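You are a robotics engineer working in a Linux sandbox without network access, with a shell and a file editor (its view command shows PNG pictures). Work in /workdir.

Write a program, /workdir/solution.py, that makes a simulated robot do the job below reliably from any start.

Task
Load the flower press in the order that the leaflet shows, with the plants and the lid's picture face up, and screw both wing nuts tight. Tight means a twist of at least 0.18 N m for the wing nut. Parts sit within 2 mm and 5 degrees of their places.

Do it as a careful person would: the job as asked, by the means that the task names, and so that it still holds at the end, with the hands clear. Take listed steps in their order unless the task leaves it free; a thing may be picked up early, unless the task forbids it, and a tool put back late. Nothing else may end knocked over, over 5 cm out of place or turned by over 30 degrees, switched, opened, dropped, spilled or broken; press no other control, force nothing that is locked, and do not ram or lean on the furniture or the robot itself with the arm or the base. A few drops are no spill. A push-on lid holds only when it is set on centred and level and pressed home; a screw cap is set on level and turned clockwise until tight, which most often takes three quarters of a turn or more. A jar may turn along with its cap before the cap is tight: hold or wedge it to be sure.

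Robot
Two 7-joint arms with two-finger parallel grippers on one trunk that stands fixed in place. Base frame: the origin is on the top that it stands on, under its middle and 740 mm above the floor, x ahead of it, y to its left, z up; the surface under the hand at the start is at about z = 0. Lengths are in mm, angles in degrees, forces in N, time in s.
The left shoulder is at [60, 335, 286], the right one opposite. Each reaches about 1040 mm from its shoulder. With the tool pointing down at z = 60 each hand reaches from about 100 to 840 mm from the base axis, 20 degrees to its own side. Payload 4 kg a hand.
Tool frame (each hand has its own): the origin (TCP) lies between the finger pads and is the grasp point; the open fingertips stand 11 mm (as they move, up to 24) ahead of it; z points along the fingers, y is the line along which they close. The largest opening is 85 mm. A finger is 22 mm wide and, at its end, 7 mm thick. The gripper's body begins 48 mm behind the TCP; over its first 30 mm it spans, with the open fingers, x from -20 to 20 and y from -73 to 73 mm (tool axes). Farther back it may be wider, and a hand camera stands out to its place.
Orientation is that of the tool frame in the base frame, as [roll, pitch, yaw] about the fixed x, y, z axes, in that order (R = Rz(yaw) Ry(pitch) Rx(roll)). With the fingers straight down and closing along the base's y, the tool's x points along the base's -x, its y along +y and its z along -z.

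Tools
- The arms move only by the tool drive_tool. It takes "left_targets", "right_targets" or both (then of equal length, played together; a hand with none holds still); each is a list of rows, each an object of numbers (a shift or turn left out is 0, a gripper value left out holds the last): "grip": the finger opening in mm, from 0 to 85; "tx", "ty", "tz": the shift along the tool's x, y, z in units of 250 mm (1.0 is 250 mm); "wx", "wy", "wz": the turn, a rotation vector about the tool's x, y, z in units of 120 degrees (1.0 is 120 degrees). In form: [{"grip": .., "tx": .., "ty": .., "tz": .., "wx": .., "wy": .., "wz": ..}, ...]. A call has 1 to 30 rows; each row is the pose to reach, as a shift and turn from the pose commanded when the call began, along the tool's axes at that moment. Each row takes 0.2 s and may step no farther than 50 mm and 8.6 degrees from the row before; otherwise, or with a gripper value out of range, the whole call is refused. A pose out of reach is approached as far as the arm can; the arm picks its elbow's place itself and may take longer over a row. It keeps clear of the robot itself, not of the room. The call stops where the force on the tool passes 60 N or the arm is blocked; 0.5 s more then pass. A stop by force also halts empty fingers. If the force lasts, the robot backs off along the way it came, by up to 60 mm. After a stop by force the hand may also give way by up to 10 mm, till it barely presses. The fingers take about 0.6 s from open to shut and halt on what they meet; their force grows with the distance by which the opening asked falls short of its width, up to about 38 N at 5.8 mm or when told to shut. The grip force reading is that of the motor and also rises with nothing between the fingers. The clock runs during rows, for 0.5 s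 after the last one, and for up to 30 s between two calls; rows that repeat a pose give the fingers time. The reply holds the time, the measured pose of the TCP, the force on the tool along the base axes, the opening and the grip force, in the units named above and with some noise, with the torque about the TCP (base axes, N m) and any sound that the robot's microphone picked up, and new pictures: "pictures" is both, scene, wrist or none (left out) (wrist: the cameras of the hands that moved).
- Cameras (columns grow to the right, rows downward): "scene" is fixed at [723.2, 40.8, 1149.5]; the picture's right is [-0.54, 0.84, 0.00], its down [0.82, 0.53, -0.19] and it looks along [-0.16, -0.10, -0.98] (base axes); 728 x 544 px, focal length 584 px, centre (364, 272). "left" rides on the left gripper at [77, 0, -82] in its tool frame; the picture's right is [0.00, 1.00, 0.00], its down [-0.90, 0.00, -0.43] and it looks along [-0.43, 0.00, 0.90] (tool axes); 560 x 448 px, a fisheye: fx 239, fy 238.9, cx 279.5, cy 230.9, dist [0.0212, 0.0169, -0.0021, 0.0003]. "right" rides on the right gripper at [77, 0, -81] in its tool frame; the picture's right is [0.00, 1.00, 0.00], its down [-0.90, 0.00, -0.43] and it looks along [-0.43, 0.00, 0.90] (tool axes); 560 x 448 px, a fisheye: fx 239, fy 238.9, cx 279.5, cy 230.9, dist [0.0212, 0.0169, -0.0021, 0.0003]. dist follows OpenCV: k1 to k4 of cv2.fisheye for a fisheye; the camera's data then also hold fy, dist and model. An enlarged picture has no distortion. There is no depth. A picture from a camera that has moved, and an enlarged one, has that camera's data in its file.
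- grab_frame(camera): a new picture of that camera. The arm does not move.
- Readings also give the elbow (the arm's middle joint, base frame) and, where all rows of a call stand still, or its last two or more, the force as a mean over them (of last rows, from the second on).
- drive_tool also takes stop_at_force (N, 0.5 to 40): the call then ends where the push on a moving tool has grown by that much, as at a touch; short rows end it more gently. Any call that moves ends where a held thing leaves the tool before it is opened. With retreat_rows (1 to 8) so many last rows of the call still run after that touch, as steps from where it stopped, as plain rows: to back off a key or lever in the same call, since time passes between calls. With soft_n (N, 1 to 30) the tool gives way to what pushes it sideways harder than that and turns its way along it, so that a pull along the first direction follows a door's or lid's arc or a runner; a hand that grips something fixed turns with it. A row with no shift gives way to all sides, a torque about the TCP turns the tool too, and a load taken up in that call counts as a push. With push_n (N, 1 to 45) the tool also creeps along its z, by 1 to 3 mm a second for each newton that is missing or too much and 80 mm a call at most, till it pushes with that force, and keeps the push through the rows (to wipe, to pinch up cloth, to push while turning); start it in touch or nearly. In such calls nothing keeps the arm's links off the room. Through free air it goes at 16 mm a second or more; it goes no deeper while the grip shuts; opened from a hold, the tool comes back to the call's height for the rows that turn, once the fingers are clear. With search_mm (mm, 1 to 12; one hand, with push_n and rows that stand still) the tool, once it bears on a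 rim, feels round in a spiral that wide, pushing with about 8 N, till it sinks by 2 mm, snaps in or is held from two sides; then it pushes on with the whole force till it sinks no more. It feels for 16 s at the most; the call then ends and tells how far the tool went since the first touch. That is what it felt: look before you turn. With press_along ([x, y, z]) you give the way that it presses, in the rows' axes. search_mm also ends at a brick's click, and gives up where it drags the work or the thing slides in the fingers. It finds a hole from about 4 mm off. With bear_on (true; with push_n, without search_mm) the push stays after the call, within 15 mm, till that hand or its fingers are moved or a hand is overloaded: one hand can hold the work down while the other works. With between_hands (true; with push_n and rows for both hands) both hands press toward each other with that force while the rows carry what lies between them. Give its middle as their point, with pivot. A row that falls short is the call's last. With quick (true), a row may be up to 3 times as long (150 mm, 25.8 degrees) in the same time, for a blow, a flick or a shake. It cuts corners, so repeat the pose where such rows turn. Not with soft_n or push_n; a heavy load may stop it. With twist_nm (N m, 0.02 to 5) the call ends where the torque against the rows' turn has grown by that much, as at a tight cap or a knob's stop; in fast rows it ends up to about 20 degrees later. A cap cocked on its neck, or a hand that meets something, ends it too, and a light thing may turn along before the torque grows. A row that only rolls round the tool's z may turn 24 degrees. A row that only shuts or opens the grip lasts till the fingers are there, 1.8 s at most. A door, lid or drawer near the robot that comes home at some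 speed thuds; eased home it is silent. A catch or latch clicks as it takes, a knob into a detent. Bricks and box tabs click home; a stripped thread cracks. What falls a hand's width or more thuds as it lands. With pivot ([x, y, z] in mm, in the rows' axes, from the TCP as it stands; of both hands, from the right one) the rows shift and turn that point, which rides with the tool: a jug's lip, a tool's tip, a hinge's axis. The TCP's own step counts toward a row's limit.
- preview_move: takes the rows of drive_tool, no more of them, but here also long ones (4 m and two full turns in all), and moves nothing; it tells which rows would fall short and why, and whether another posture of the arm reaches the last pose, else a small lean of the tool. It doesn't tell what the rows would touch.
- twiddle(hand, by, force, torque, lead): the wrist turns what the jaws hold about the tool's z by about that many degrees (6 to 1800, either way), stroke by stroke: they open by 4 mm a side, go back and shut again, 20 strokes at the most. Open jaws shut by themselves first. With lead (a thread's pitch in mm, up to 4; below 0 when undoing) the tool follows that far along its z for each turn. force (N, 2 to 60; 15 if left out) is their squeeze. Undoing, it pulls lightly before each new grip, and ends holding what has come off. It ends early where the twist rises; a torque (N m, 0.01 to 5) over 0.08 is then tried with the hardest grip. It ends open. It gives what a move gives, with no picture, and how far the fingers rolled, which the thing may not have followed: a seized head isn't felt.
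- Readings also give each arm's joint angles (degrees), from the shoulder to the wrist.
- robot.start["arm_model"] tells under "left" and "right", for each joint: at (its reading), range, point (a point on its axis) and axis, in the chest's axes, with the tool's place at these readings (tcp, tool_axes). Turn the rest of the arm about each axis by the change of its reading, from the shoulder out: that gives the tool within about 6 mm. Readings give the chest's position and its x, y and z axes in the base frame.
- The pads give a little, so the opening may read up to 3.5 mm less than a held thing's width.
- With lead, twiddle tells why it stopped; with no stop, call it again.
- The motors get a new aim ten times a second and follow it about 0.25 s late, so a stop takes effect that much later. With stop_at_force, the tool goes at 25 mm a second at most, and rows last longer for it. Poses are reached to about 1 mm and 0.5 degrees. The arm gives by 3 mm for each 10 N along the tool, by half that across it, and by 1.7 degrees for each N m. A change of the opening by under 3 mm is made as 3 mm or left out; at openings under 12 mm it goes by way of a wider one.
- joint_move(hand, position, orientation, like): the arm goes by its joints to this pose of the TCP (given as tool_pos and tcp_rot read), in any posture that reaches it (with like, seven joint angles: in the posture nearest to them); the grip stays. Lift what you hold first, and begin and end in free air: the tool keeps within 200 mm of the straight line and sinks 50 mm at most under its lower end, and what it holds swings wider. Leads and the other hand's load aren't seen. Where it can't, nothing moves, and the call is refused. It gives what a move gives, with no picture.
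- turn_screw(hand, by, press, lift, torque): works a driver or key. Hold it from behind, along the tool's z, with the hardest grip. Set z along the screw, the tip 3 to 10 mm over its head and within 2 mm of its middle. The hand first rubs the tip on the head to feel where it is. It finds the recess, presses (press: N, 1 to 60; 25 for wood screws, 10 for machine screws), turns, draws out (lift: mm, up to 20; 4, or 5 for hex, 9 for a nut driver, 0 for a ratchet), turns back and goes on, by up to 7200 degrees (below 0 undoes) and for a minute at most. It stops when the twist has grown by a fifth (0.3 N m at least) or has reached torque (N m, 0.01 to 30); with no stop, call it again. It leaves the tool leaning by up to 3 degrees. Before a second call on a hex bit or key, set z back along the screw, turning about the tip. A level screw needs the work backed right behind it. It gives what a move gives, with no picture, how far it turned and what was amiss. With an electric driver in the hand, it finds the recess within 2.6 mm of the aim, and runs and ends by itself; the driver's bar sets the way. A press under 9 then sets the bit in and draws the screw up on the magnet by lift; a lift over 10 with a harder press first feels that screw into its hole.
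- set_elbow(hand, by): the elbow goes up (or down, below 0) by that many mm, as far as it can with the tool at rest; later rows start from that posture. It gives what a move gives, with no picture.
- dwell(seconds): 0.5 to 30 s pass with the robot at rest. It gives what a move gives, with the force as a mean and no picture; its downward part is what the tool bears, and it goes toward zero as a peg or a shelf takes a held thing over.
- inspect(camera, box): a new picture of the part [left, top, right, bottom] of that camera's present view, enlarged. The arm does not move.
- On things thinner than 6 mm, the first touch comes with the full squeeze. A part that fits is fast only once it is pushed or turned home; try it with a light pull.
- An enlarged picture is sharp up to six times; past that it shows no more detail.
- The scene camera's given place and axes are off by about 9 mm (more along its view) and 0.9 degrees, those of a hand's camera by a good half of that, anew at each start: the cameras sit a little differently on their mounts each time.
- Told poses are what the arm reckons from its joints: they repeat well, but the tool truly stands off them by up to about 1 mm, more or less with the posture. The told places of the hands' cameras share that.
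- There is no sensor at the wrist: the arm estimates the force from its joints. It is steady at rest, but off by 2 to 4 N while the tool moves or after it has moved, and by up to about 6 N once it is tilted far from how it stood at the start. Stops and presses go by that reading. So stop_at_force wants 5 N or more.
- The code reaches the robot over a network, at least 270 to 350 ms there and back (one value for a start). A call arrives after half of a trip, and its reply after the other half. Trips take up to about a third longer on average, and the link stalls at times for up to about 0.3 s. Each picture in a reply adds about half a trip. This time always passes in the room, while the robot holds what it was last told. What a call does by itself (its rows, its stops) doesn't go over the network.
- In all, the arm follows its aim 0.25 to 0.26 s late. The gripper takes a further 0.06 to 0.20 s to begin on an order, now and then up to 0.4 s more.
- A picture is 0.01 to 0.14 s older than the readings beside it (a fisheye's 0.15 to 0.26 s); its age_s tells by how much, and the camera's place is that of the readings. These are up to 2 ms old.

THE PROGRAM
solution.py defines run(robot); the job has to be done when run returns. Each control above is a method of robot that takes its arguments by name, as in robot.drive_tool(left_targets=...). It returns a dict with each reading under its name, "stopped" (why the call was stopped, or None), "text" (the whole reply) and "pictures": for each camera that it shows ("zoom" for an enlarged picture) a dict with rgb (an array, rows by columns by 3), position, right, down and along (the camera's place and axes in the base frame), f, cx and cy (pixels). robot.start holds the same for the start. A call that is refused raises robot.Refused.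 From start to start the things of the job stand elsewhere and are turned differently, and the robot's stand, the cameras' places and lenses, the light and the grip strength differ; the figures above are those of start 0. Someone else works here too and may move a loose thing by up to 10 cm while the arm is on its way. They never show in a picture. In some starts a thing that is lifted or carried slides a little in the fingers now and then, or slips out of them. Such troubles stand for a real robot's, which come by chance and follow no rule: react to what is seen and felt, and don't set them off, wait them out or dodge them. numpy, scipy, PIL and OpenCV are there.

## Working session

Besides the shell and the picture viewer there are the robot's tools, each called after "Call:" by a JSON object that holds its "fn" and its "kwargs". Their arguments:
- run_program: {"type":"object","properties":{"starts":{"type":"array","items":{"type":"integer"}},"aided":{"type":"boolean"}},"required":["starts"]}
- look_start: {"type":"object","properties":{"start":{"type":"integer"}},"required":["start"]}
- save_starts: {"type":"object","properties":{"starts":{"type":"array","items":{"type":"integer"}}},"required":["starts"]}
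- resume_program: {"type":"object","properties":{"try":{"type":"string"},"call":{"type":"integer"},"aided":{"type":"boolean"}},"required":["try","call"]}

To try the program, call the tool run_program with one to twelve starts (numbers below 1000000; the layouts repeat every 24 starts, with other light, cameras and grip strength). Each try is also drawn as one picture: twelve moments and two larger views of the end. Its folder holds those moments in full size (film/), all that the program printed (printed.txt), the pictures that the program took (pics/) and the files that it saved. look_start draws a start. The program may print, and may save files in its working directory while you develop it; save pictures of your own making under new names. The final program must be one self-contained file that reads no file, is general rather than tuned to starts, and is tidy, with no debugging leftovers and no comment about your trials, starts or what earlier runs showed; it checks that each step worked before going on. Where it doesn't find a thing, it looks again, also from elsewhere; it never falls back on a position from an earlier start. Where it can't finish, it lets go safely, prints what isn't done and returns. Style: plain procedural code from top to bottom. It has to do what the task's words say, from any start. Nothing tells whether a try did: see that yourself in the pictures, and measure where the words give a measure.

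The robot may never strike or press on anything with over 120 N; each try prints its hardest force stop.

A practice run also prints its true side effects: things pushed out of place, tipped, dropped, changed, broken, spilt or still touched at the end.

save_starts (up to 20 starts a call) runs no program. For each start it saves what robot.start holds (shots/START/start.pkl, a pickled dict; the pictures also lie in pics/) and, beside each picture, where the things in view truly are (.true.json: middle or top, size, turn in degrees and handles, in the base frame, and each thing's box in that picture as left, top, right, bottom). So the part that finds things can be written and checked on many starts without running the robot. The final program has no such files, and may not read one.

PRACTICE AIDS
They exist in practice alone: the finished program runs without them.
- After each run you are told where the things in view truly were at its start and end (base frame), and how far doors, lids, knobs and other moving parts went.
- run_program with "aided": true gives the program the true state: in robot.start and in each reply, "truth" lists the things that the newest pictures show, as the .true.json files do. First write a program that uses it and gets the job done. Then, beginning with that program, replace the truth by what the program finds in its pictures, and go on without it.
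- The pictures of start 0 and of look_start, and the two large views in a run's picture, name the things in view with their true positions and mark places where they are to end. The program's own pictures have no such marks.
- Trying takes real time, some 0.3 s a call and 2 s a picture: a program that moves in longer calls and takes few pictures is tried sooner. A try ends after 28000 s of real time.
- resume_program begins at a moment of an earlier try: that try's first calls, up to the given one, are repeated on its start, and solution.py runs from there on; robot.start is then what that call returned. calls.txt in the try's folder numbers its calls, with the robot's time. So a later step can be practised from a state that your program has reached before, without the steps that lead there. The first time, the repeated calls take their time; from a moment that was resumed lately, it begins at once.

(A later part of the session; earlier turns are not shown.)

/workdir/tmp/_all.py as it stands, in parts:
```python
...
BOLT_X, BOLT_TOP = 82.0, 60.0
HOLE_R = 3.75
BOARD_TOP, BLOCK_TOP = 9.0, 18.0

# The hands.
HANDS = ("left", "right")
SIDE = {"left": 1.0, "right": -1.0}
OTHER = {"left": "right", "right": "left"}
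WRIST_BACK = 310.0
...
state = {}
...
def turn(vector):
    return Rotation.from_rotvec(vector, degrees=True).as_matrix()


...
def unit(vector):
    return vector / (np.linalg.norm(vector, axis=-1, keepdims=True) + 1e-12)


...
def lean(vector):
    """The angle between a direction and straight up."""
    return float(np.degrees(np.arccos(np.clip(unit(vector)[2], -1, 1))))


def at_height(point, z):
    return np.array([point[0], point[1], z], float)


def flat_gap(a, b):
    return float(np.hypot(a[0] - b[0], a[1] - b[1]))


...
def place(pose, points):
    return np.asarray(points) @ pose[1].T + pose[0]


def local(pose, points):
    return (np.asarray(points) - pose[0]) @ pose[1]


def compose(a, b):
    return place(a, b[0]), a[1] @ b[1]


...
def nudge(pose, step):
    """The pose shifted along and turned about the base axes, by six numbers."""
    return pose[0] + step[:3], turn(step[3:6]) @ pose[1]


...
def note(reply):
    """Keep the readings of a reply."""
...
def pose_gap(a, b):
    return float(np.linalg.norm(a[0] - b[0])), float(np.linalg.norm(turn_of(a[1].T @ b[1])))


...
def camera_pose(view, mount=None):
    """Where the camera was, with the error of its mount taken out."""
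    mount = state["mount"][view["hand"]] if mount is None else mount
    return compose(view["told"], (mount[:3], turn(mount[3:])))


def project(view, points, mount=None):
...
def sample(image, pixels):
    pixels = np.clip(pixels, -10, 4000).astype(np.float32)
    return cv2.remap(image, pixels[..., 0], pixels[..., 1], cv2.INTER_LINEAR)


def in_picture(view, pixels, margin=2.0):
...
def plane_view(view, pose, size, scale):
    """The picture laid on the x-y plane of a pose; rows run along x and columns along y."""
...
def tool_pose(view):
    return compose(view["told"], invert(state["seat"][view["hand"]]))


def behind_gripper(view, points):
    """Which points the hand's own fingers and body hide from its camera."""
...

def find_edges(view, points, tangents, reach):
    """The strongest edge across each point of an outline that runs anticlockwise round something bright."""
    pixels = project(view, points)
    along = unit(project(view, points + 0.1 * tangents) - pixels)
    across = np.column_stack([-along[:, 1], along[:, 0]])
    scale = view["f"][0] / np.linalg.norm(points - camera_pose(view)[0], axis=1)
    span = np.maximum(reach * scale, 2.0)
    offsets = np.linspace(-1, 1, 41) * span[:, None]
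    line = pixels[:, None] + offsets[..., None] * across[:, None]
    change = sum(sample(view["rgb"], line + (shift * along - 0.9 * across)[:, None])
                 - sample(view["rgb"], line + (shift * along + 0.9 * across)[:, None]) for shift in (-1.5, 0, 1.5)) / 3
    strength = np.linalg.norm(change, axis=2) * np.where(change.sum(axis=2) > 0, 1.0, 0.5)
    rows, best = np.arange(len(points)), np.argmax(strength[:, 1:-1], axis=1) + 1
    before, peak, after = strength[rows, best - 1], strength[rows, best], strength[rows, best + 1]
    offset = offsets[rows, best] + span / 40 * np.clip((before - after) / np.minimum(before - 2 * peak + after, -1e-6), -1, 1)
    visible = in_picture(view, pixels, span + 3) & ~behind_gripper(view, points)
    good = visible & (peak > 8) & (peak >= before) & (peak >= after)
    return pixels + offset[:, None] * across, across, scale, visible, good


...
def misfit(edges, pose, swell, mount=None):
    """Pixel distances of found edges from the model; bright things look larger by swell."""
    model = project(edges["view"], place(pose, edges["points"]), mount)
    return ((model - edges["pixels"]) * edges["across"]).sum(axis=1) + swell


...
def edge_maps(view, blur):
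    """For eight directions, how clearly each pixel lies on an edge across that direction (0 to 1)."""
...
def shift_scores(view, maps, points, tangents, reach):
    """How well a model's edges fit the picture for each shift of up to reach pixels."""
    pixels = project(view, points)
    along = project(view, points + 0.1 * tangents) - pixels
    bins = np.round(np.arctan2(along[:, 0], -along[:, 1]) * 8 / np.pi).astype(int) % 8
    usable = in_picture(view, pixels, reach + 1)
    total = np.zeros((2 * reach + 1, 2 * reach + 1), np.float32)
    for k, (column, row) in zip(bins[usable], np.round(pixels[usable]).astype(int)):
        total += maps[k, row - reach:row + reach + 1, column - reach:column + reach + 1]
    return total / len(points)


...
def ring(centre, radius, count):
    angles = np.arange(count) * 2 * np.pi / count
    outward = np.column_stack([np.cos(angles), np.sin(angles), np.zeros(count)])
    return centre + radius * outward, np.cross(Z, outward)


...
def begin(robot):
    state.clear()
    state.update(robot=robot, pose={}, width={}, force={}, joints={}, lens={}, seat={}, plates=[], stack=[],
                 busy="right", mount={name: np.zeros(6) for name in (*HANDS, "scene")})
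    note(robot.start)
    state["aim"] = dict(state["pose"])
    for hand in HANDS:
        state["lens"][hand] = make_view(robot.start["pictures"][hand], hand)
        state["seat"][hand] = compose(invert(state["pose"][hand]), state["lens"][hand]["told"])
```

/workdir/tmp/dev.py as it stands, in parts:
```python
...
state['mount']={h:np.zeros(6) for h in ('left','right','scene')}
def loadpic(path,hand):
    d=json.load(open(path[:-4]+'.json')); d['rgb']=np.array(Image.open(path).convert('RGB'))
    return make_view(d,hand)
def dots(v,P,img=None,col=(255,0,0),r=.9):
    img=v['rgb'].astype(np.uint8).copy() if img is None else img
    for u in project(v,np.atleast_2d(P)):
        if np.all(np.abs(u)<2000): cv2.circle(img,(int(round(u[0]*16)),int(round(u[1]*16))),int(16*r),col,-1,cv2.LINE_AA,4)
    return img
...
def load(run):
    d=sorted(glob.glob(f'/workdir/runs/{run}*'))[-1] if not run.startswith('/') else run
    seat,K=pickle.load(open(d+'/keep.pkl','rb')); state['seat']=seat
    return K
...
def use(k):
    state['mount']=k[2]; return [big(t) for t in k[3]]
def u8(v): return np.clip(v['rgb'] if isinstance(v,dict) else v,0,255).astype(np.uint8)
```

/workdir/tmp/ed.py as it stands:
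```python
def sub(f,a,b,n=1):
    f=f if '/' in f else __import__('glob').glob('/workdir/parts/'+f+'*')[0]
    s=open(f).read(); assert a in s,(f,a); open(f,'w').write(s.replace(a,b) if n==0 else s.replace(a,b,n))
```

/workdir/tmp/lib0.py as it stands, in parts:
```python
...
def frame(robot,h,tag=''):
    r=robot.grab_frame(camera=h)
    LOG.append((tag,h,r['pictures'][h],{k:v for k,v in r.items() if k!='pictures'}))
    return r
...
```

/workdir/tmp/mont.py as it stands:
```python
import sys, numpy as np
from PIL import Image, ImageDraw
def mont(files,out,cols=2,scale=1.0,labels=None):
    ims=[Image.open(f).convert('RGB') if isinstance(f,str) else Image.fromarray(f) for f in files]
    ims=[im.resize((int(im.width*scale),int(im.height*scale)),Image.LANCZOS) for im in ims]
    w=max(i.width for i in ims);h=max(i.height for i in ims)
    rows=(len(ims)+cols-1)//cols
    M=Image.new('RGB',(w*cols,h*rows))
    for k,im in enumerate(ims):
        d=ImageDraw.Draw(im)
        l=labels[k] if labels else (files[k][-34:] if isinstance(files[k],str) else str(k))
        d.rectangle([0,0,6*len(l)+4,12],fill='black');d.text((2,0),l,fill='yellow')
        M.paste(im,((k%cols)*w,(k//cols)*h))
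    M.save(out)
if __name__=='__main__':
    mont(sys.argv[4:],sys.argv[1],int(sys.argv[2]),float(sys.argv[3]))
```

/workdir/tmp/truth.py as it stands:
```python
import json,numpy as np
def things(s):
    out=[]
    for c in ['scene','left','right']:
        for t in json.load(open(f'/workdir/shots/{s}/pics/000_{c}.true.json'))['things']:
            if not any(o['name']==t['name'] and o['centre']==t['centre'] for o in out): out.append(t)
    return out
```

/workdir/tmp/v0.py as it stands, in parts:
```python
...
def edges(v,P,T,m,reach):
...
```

View /workdir/tmp/m.png

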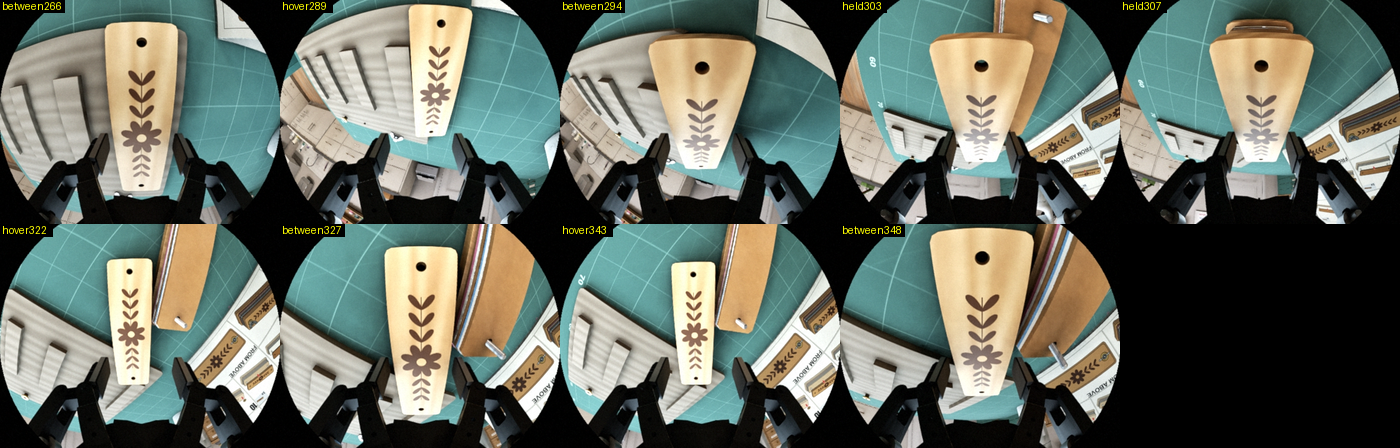

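```bash
cd /workdir && cat > tmp/t1.py <<'E'
from dev import *
ims=[];lab=[]
for r in ('015_start22','016_start4','016_start8','016_start10'):
    for k in load(r):
        if k[0]=='nut':
            vs,t=use(k); print(r,t)
            for v in vs: ims.append(u8(v)); lab.append(r[4:]+v['hand'])
mont(ims,'tmp/m.png',8,.33,lab)
E
python3 tmp/t1.py | cut -c1-250
```

```text
015_start22 {'name': 'wing nut', 'centre': [432.0, 426.0, 7.0], 'size': [34.0, 13.0, 19.0], 'yaw': 20.0, 'tilt': 84, 'foot_top_z': [-6.0, 21.0]}
015_start22 {'name': 'wing nut', 'centre': [453.0, -450.0, 7.0], 'size': [34.0, 13.0, 19.0], 'yaw': 110.0, 'tilt': 90, 'foot_top_z': [0.0, 13.0]}
016_start4 {'name': 'wing nut', 'centre': [385.0, 475.0, 9.0], 'size': [34.0, 13.0, 19.0], 'yaw': 6.0, 'tilt': 73, 'foot_top_z': [-1.0, 19.0]}
016_start4 {'name': 'wing nut', 'centre': [521.0, -375.0, 16.0], 'size': [34.0, 13.0, 19.0], 'yaw': -82.0, 'tilt': 90, 'foot_top_z': [9.0, 22.0]}
016_start8 {'name': 'wing nut', 'centre': [432.0, 415.0, 15.0], 'size': [34.0, 13.0, 19.0], 'yaw': -21.0, 'tilt': 115, 'foot_top_z': [5.0, 24.0]}
016_start8 {'name': 'wing nut', 'centre': [549.0, -421.0, 16.0], 'size': [34.0, 13.0, 19.0], 'yaw': 41.0, 'tilt': 90, 'foot_top_z': [9.0, 22.0]}
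016_start10 {'name': 'wing nut', 'centre': [461.0, 384.0, 8.0], 'size': [34.0, 13.0, 19.0], 'yaw': 74.0, 'tilt': 83, 'foot_top_z': [-6.0, 21.0]}
016_start10 {'name': 'wing nut', 'centre': [462.0, -438.0, 19.0], 'size': [34.0, 13.0, 19.0], 'yaw': 178.0, 'tilt': 0, 'foot_top_z': [9.0, 28.0]}
```

View /workdir/tmp/m.png

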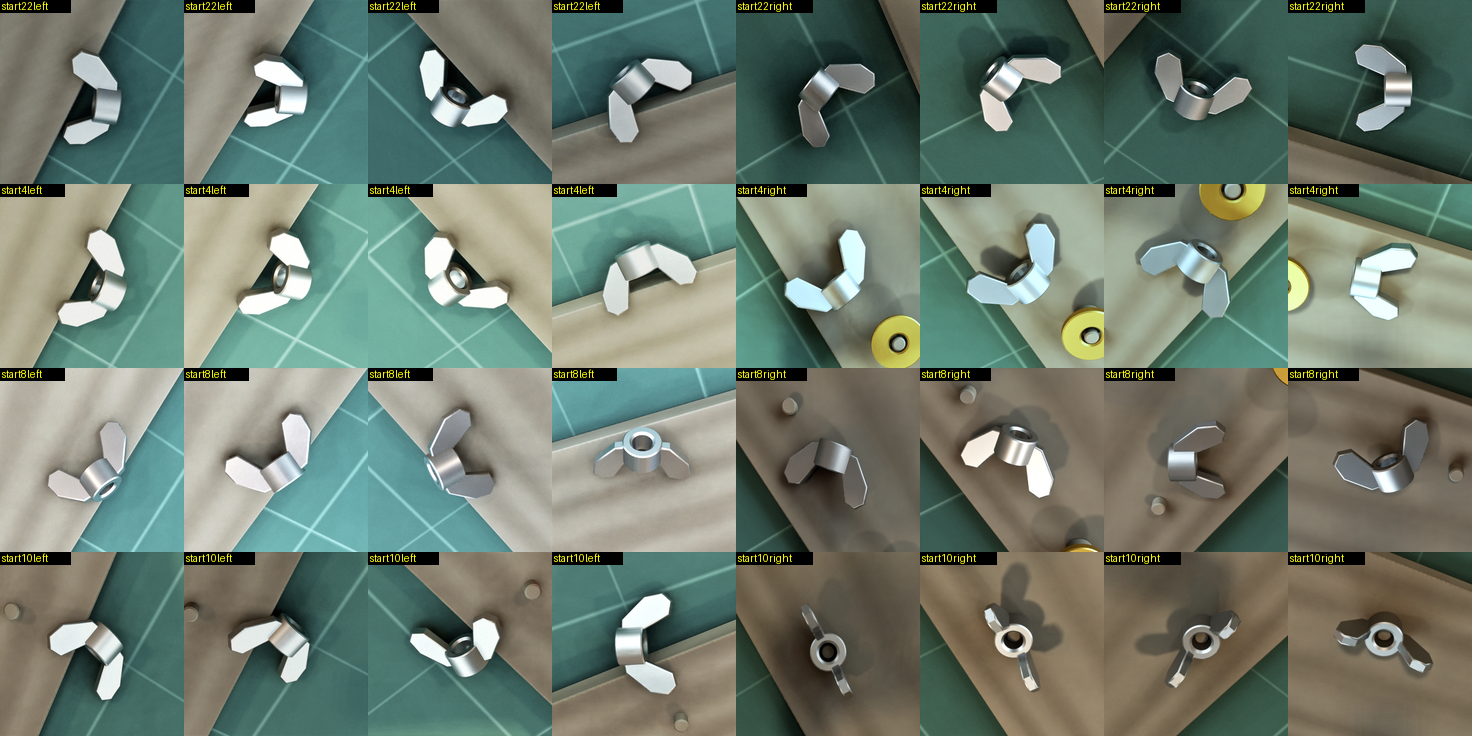

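```bash
cd /workdir
cat > parts/75_nutpose.py <<'E'

# ---------------------------------------------------------------- finding a wing nut
# A nut's frame has its origin in the middle of its foot, z along the thread and x along the wings.

def nut_solids():
    """The hub and the two wings as convex solids, each a list of outward normals with their distances."""
    outward = ring(np.zeros(3), 1.0, 16)[0]
    solids = [(np.vstack([outward, Z, -Z]), np.r_[np.full(16, HUB_R), HUB_H, 0])]
    for side in (1, -1):
        corners = np.array([[x, 0, z] for x, z in WING])
        normals = unit(np.cross(Y, np.roll(corners, -1, axis=0) - corners))
        solids.append((np.vstack([normals * [side, 1, 1], Y, -Y]), np.r_[(normals * corners).sum(axis=1), WING_Y, WING_Y]))
    return solids


def nut_creases():
    """Points and tangents along the sharp edges of a nut."""
    lines = [ring(z * Z, radius, count) for z in (0, HUB_H) for radius, count in ((HUB_R, 32), (4.1, 16))]
    for a, b in zip(WING, WING[1:] + WING[:1]):
        a, b = np.array([a[0], WING_Y, a[1]]), np.array([b[0], WING_Y, b[1]])
        count = int(np.linalg.norm(b - a) / 1.3) + 1
        points = a + (np.arange(count)[:, None] + 0.5) / count * (b - a)
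        for mirror in ((1, 1, 1), (1, -1, 1), (-1, 1, 1), (-1, -1, 1)):
            lines.append((points * mirror, np.tile(unit(b - a) * mirror, (count, 1))))
    return np.vstack([line[0] for line in lines]), np.vstack([line[1] for line in lines])


def nut_edges(view, pose):
    """The points and tangents of the edges that a view shows of a nut, in the nut's frame."""
    eye = local(pose, camera_pose(view)[0])
    flanks = np.array([side * HUB_R * unit(np.cross(Z, eye)) + z * Z for side in (1, -1) for z in np.arange(1, HUB_H, 1.2)])
    points = np.vstack([state["nut"]["points"], flanks])
    tangents = np.vstack([state["nut"]["tangents"], np.tile(Z, (len(flanks), 1))])
    visible = np.ones(len(points), bool)
    for normals, distances in state["nut"]["solids"]:
        room, rate = distances - 0.1 - points @ normals.T, (eye - points) @ normals.T
        reach = room / np.where(np.abs(rate) < 1e-9, 1e-9, rate)
        visible &= np.where(rate < 0, reach, 0).max(axis=1, initial=0) >= np.where(rate >= 0, reach, 1).min(axis=1)
    return points[visible], tangents[visible]


def shrunk(view, point, scale):
    """An enlarged picture brought to about that many pixels for each mm at a point."""
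    factor = min(1.0, scale * np.linalg.norm(point - camera_pose(view)[0]) / view["f"][0])
    size = int(round(len(view["rgb"]) * factor))
    factor = size / len(view["rgb"])
    rgb = cv2.resize(view["rgb"], (size, int(round(view["rgb"].shape[0] * factor))), interpolation=cv2.INTER_AREA)
    return dict(view, rgb=rgb, f=view["f"] * factor, c=(view["c"] + 0.5) * factor - 0.5)


def nut_attitudes():
    """The ways in which a nut may stand, lie or lean."""
    upright = [turn(yaw * Z) for yaw in range(0, 180, 12)]
    return upright + [turn(yaw * Z) @ turn(tilt * X) @ turn(roll * Z) for yaw in range(0, 360, 12)
                      for tilt in (55, 75, 92, 112, 130) for roll in (-18, 0, 18)]


def guess_nuts(views, centre, reach, heights):
    """Slide every attitude of the nut over the pictures. Gives scores and poses, the best first."""
    views = [shrunk(view, centre, 2.0) for view in views]
    maps = [np.array([cv2.GaussianBlur(cv2.dilate(layer, np.ones((2, 2))), (0, 0), 0.7) for layer in edge_maps(view, 0.7)])
            for view in views]
    steps = np.arange(-reach, reach + 0.1, 0.6)
    places = np.stack(np.meshgrid(centre[0] + steps, centre[1] + steps, heights), axis=-1).reshape(-1, len(heights), 3)
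    shifts = [(project(view, places) - project(view, centre)).astype(np.float32) for view in views]
    found = []
    for axes in nut_attitudes():
        pose, total = (centre - NUT_MIDDLE * axes[:, 2], axes), 0
        for view, layers, shift in zip(views, maps, shifts):
            points, tangents = nut_edges(view, pose)
            span = int(np.abs(shift).max()) + 1
            total = total + sample(shift_scores(view, layers, place(pose, points), tangents @ axes.T, span), shift + span)
        best = np.unravel_index(np.argmax(total), total.shape)
        found.append((total[best] / len(views), (places[best] - NUT_MIDDLE * axes[:, 2], axes)))
    return sorted(found, key=lambda item: -item[0])


def fit_nut(views, pose, reaches=(1.8, 1.2, 0.8, 0.5), spread=(5, 5, 5, 20, 20, 20)):
    """Fit a nut's edges to pictures. Gives its pose and the share of the edges that was found."""
    middle, step = (place(pose, NUT_MIDDLE * Z), pose[1]), np.zeros(6)

    def pose_at(x):
        return compose(nudge(middle, x), (-NUT_MIDDLE * Z, np.eye(3)))

    def errors(x):
        return np.concatenate([misfit(edges, pose_at(x), 0.0) / edges["scale"] for edges in found])

    for reach in reaches:
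        found, count, pose = [], 0, pose_at(step)
        for view in views:
            points, tangents = nut_edges(view, pose)
            pixels, across, scale, visible, good = find_edges(view, place(pose, points), tangents @ pose[1].T, reach, 1.0)
            found.append({"view": view, "points": points[good], "pixels": pixels[good], "across": across[good], "scale": scale[good]})
            count += visible.sum()
        if len(errors(step)) < 15:
            return pose, 0.0
        step = least_squares(lambda x: np.r_[np.arcsinh(errors(x) / 0.2), x / spread], step,
                             loss="soft_l1", x_scale=(1, 1, 1, 5, 5, 5), max_nfev=12).x
    pose = pose_at(step)
    return pose, float(np.mean([nut_match(view, pose) for view in views]))


def nut_match(view, pose):
    """How clearly a picture shows edges where a nut in that pose has them (0 to 1)."""
    view = shrunk(view, pose[0], 4.0)
    points, tangents = nut_edges(view, pose)
    shown = ~behind_gripper(view, place(pose, points))
    if shown.sum() < 15:
        return 0.0
    return float(shift_scores(view, edge_maps(view, 0.8), place(pose, points[shown]), tangents[shown] @ pose[1].T, 1).max())


def nut_in(views, centre, reach=7.0, heights=np.arange(4, 22.1, 1.5)):
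    """The pose of the nut that enlarged pictures of one place show, and how well it matches."""
    fits, tried = [], []
    for _, pose in guess_nuts(views, centre, reach, heights):
        if all(pose_gap(pose, other)[0] > 4 or pose_gap(pose, other)[1] > 20 for other in tried):
            tried.append(pose)
            fits.append(fit_nut(views, pose))
            if len(fits) == 6:
                break
    return max(fits, key=lambda fit: fit[1])
E
python3 - <<'E'
import sys; sys.path.insert(0,'tmp')
from ed import sub
sub('10','''BOARD_TOP, BLOCK_TOP = 9.0, 18.0
''','''BOARD_TOP, BLOCK_TOP = 9.0, 18.0
WASHER_R, WASHER_H = 10.0, 3.0
HUB_R, HUB_H, NUT_MIDDLE = 6.5, 9.0, 9.0
WING = [(6.3, 1.6), (8.9, 2.1), (16.0, 10.0), (16.9, 15.8), (13.9, 18.6), (9.7, 17.7), (5.4, 9.0)]
WING_Y = 1.8
''')
sub('10','HOLE_R = 3.75\n','')
sub('45','def find_edges(view, points, tangents, reach):\n    """The strongest edge across each point of an outline that runs anticlockwise round something bright."""','def find_edges(view, points, tangents, reach, darker=0.5):\n    """The strongest edge across each point of an anticlockwise outline; one with a dark inside counts by darker."""')
sub('45','> 0, 1.0, 0.5)','> 0, 1.0, darker)')
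sub('45','''    usable = in_picture(view, pixels, reach + 1)
    total''','''    usable = in_picture(view, pixels, 1.0)
    maps = np.pad(maps, ((0, 0), (reach, reach), (reach, reach))) if not in_picture(view, pixels, reach + 1).all() else maps
    total''') if 0 else None
sub('90','''    note(robot.start)''','''    points, tangents = nut_creases()
    state["nut"] = {"points": points, "tangents": tangents, "solids": nut_solids()}
    note(robot.start)''')
sub('tmp/dev.py',"def loadpic","state['nut']=dict(zip(('points','tangents'),nut_creases()),solids=nut_solids())\ndef loadpic")
E
cat > tmp/t2.py <<'E'
from dev import *
import time
ims=[];lab=[];out=[]
for r in sys.argv[1:]:
    for k in load(r):
        if k[0]=='nut':
            vs,t=use(k); c=np.array(t['centre'],float); c[2]=12; t0=time.time()
            G=guess_nuts(vs[:3],c+[2,-2,0],7,np.arange(4,22.1,1.5)); t1=time.time()
            p,s=nut_in(vs[:3],c+[2,-2,0]); p,s=fit_nut(vs,p,(.8,.5))
            print(r[4:],t['centre'],t['tilt'],'|',place(p,9.5*Z).round(1),'tilt %.0f roll %.0f'%(lean(p[1][:,2]),90-lean(p[1][:,0])),'score %.2f guess %.2f (%.1f mm %.0f deg) 30th %.2f'%(s,G[0][0],*pose_gap(G[0][1],p),G[30][0]),'t %.1f %.1f'%(t1-t0,time.time()-t1))
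            out.append((k[2],vs,p))
            for v in vs[:2]:
                u=project(v,place(p,9*Z)).astype(int); im=dots(v,place(p,nut_edges(v,p)[0]),r=1.6)
                ims.append(cv2.getRectSubPix(im,(370,370),tuple(map(float,u)))); lab.append(r[4:])
mont(ims,'tmp/m.png',5,.8,lab); pickle.dump((state['seat'],out),open('tmp/nuts.pkl','wb'))
E
python3 tmp/t2.py 016_start7 015_start22 016_start4 016_start8 016_start10
```

```text
start7 [387.0, 458.0, 15.0] 90 | [386.5 458.7  15.2] tilt 89 roll 16 score 0.62 guess 0.61 (1.4 mm 5 deg) 30th 0.34 t 1.5 2.8
start7 [469.0, -369.0, 19.0] 0 | [ 468.9 -368.5   19.2] tilt 1 roll 0 score 0.57 guess 0.55 (0.6 mm 2 deg) 30th 0.31 t 1.5 2.9
start22 [432.0, 426.0, 7.0] 84 | [432.4 425.9   7. ] tilt 83 roll -22 score 0.66 guess 0.59 (0.7 mm 10 deg) 30th 0.37 t 1.5 2.8
start22 [453.0, -450.0, 7.0] 90 | [ 453.5 -449.3    4.9] tilt 88 roll -5 score 0.49 guess 0.54 (1.3 mm 7 deg) 30th 0.37 t 1.5 2.8
start4 [385.0, 475.0, 9.0] 73 | [384.5 475.8   9.5] tilt 73 roll -3 score 0.62 guess 0.58 (1.8 mm 6 deg) 30th 0.39 t 1.5 2.8
start4 [521.0, -375.0, 16.0] 90 | [ 520.7 -373.    15.3] tilt 90 roll 17 score 0.56 guess 0.63 (1.1 mm 3 deg) 30th 0.38 t 1.5 2.7
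start8 [432.0, 415.0, 15.0] 115 | [432.  414.8  15.6] tilt 113 roll 2 score 0.53 guess 0.59 (0.7 mm 3 deg) 30th 0.37 t 1.4 2.6
start8 [549.0, -421.0, 16.0] 90 | [ 547.8 -421.6   15.8] tilt 89 roll 15 score 0.54 guess 0.54 (2.5 mm 15 deg) 30th 0.33 t 1.4 2.7
start10 [461.0, 384.0, 8.0] 83 | [461.7 384.    8.5] tilt 84 roll -23 score 0.62 guess 0.53 (1.9 mm 11 deg) 30th 0.35 t 1.4 2.7
start10 [462.0, -438.0, 19.0] 0 | [ 462.  -437.9   19.1] tilt 0 roll 0 score 0.51 guess 0.54 (0.6 mm 1 deg) 30th 0.29 t 1.5 2.9
```

View /workdir/tmp/m.png

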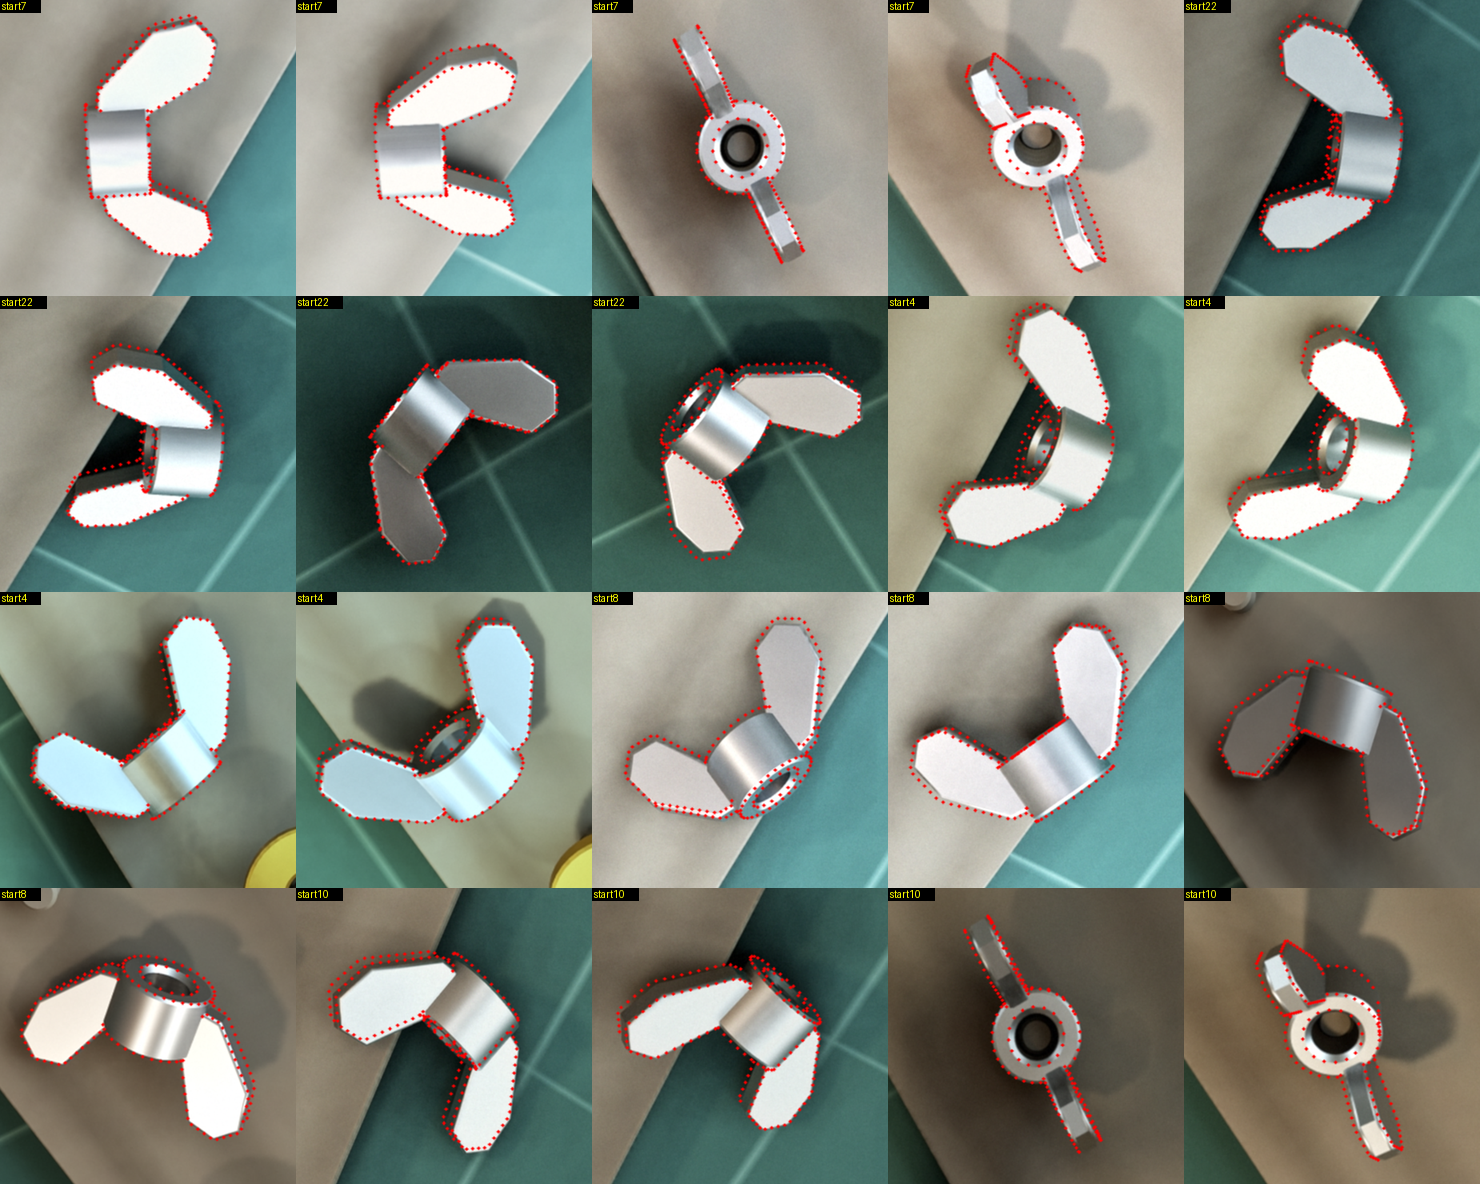

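```bash
cd /workdir && cat > tmp/t3.py <<'E'
import dev
from dev import *
seat,D=pickle.load(open('tmp/nuts.pkl','rb')); state['seat']=seat
V=[]
for m,vs,p in D:
    state['mount']=m
    for v in vs:
        q,s=fit_nut([v],p,(.8,.5),spread=(.5,.5,.5,2,2,2)); w=shrunk(v,p[0],7.0)
        V.append((m,w,edge_maps(w,.9),q))
def setp(x):
    dev.WING[:]=[tuple(a) for a in x[:14].reshape(7,2)]; dev.WING_Y,dev.HUB_R,dev.HUB_H=x[14:17]
    state['nut']=dict(zip(('points','tangents'),nut_creases()),solids=nut_solids())
def obj(x):
    setp(x); t=0
    for m,w,maps,q in V:
        state['mount']=m; P,T=nut_edges(w,q); t+=shift_scores(w,maps,place(q,P),T@q[1].T,2).max()
    return t/len(V)
x=np.r_[np.ravel(WING),WING_Y,HUB_R,HUB_H]; b=obj(x); print(b)
for st in (.3,.2,.1,.1):
    for i in range(17):
        for d in (st,-st):
            y=x.copy(); y[i]+=d; o=obj(y)
            if o>b: b,x=o,y
    print(b,x.round(1).tolist())
E
python3 tmp/t3.py
```

```text
0.609625
0.6140049 [6.3, 1.9, 8.6, 2.1, 16.0, 10.3, 16.9, 15.8, 13.9, 18.6, 9.7, 17.7, 5.7, 9.3, 1.8, 6.5, 9.0]
0.61963135 [6.3, 1.9, 8.8, 2.1, 16.0, 10.3, 16.9, 16.0, 13.9, 18.6, 9.7, 17.7, 5.7, 9.5, 1.6, 6.5, 9.0]
0.62145257 [6.3, 1.8, 8.9, 2.0, 16.1, 10.3, 16.9, 15.9, 14.0, 18.7, 9.7, 17.7, 5.7, 9.5, 1.6, 6.4, 9.0]
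0.6235848 [6.4, 1.8, 8.8, 2.0, 16.1, 10.3, 16.9, 15.9, 13.9, 18.7, 9.7, 17.8, 5.6, 9.4, 1.6, 6.4, 8.9]
```

```bash
cd /workdir && python3 - <<'E'
import sys; sys.path.insert(0,'tmp')
from ed import sub
sub('10','HUB_R, HUB_H, NUT_MIDDLE = 6.5, 9.0, 9.0','HUB_R, HUB_H, NUT_MIDDLE = 6.4, 8.9, 9.0')
sub('10','WING = [(6.3, 1.6), (8.9, 2.1), (16.0, 10.0), (16.9, 15.8), (13.9, 18.6), (9.7, 17.7), (5.4, 9.0)]\nWING_Y = 1.8','WING = [(6.4, 1.8), (8.8, 2.0), (16.1, 10.3), (16.9, 15.9), (13.9, 18.7), (9.7, 17.8), (5.6, 9.4)]\nWING_Y = 1.65')
E
cat > parts/72_small.py <<'E'

# ---------------------------------------------------------------- finding small parts

def clutter(view, centre, size):
    """Places where a picture shows short edges of all directions, as a small part has them; the clearest first."""
    rgb, seen, points = plane_view(view, (at_height(centre, 12), np.eye(3)), size, 1.0)
    seen &= ~behind_gripper(view, points)
    maps = edge_maps({"rgb": 60 * np.log(rgb + 25)}, 0.8)
    strength = []
    for k, layer in enumerate(maps):
        line = np.zeros((31, 31), np.uint8)
        offset = 15 * np.array([-np.sin(k * np.pi / 8), np.cos(k * np.pi / 8)])
        cv2.line(line, np.round(15 - offset).astype(int).tolist(), np.round(15 + offset).astype(int).tolist(), 1)
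        strength.append(cv2.GaussianBlur(np.maximum(layer - 0.15, 0), (0, 0), 7))
    score = np.sort(strength, axis=0)[:4].mean(axis=0) * cv2.erode(seen.astype(np.uint8), np.ones((21, 21)))
    rows, columns = np.nonzero((score > 0.002) & (score == cv2.dilate(score, np.ones((21, 21)))))
    return sorted(zip(score[rows, columns], points[rows, columns]), key=lambda item: -item[0])
E
cat > tmp/t2.py <<'E'
from dev import *
ims=[];lab=[]
for r in sys.argv[1:]:
    T=things(int(r[9:]))
    for k in load(r):
        if k[0]=='small':
            v=use(k)[0]; c=at_height(tool_pose(v)[0],0)-[30,0,0]
            C=clutter(v,c,(300,400)); o=[]
            for s,p in C[:8]:
                t=min([t for t in T if t['name'] in('wing nut','brass washer')],key=lambda t:flat_gap(t['centre'],p)); g=flat_gap(t['centre'],p)
                o.append('%s%.0f'%(t['name'][0].upper()+'(%d)'%g if g<20 else '',s*1000))
            print(r[4:],v['hand'][0],int(c[0]),' '.join(o))
            if r[9:] in('8','22'): ims.append(dots(v,[p for s,p in C[:8]] or [[0,0,0]],r=3)[:300]); lab.append(r)
mont(ims,'tmp/m.png',4,.7,lab)
E
python3 tmp/t2.py 016_start7 015_start22 016_start4 016_start8 016_start10
```

```text
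start7 l 400 W(2)49 B(5)44 24 24 22 19 18 18
start7 l 570 35 B(5)35 22 21 20 19 16 14
start7 r 400 W(2)53 B(6)44 38 36 33 32 30 28
start7 r 570 B(1)61 W(2)58 36 33 31 31 30 29
start22 l 400 W(3)90 41 29 29 27 26 23 23
start22 l 570 W(0)85 B(2)70 37 35 27 25 24 23
start22 r 399 W(3)75 52 50 48 46 36 31 29
start22 r 569 W(3)88 B(1)77 51 51 48 48 47 35
start4 l 399 W(1)74 B(1)44 41 23 23 19 18 18
start4 l 569 B(3)46 39 38 25 24 23 22 19
start4 r 400 W(1)73 42 35 32 31 31 30 29
start4 r 570 B(0)63 W(10)59 50 35 30 29 29 29
start8 l 399 W(2)56 44 28 24 21 21 20 20
start8 l 569 B(1)56 W(3)55 27 24 23 23 19 19
start8 r 399 W(0)81 48 46 39 39 33 33 30
start8 r 570 B(4)76 W(4)66 46 44 42 35 34 32
start10 l 400 W(3)75 B(3)66 30 25 24 23 23 23
start10 l 569 W(1)78 B(2)74 38 29 26 25 25 24
start10 r 399 W(4)79 B(3)55 41 29 27 26 26 24
start10 r 569 W(3)75 B(4)72 50 44 41 40 28 27
```

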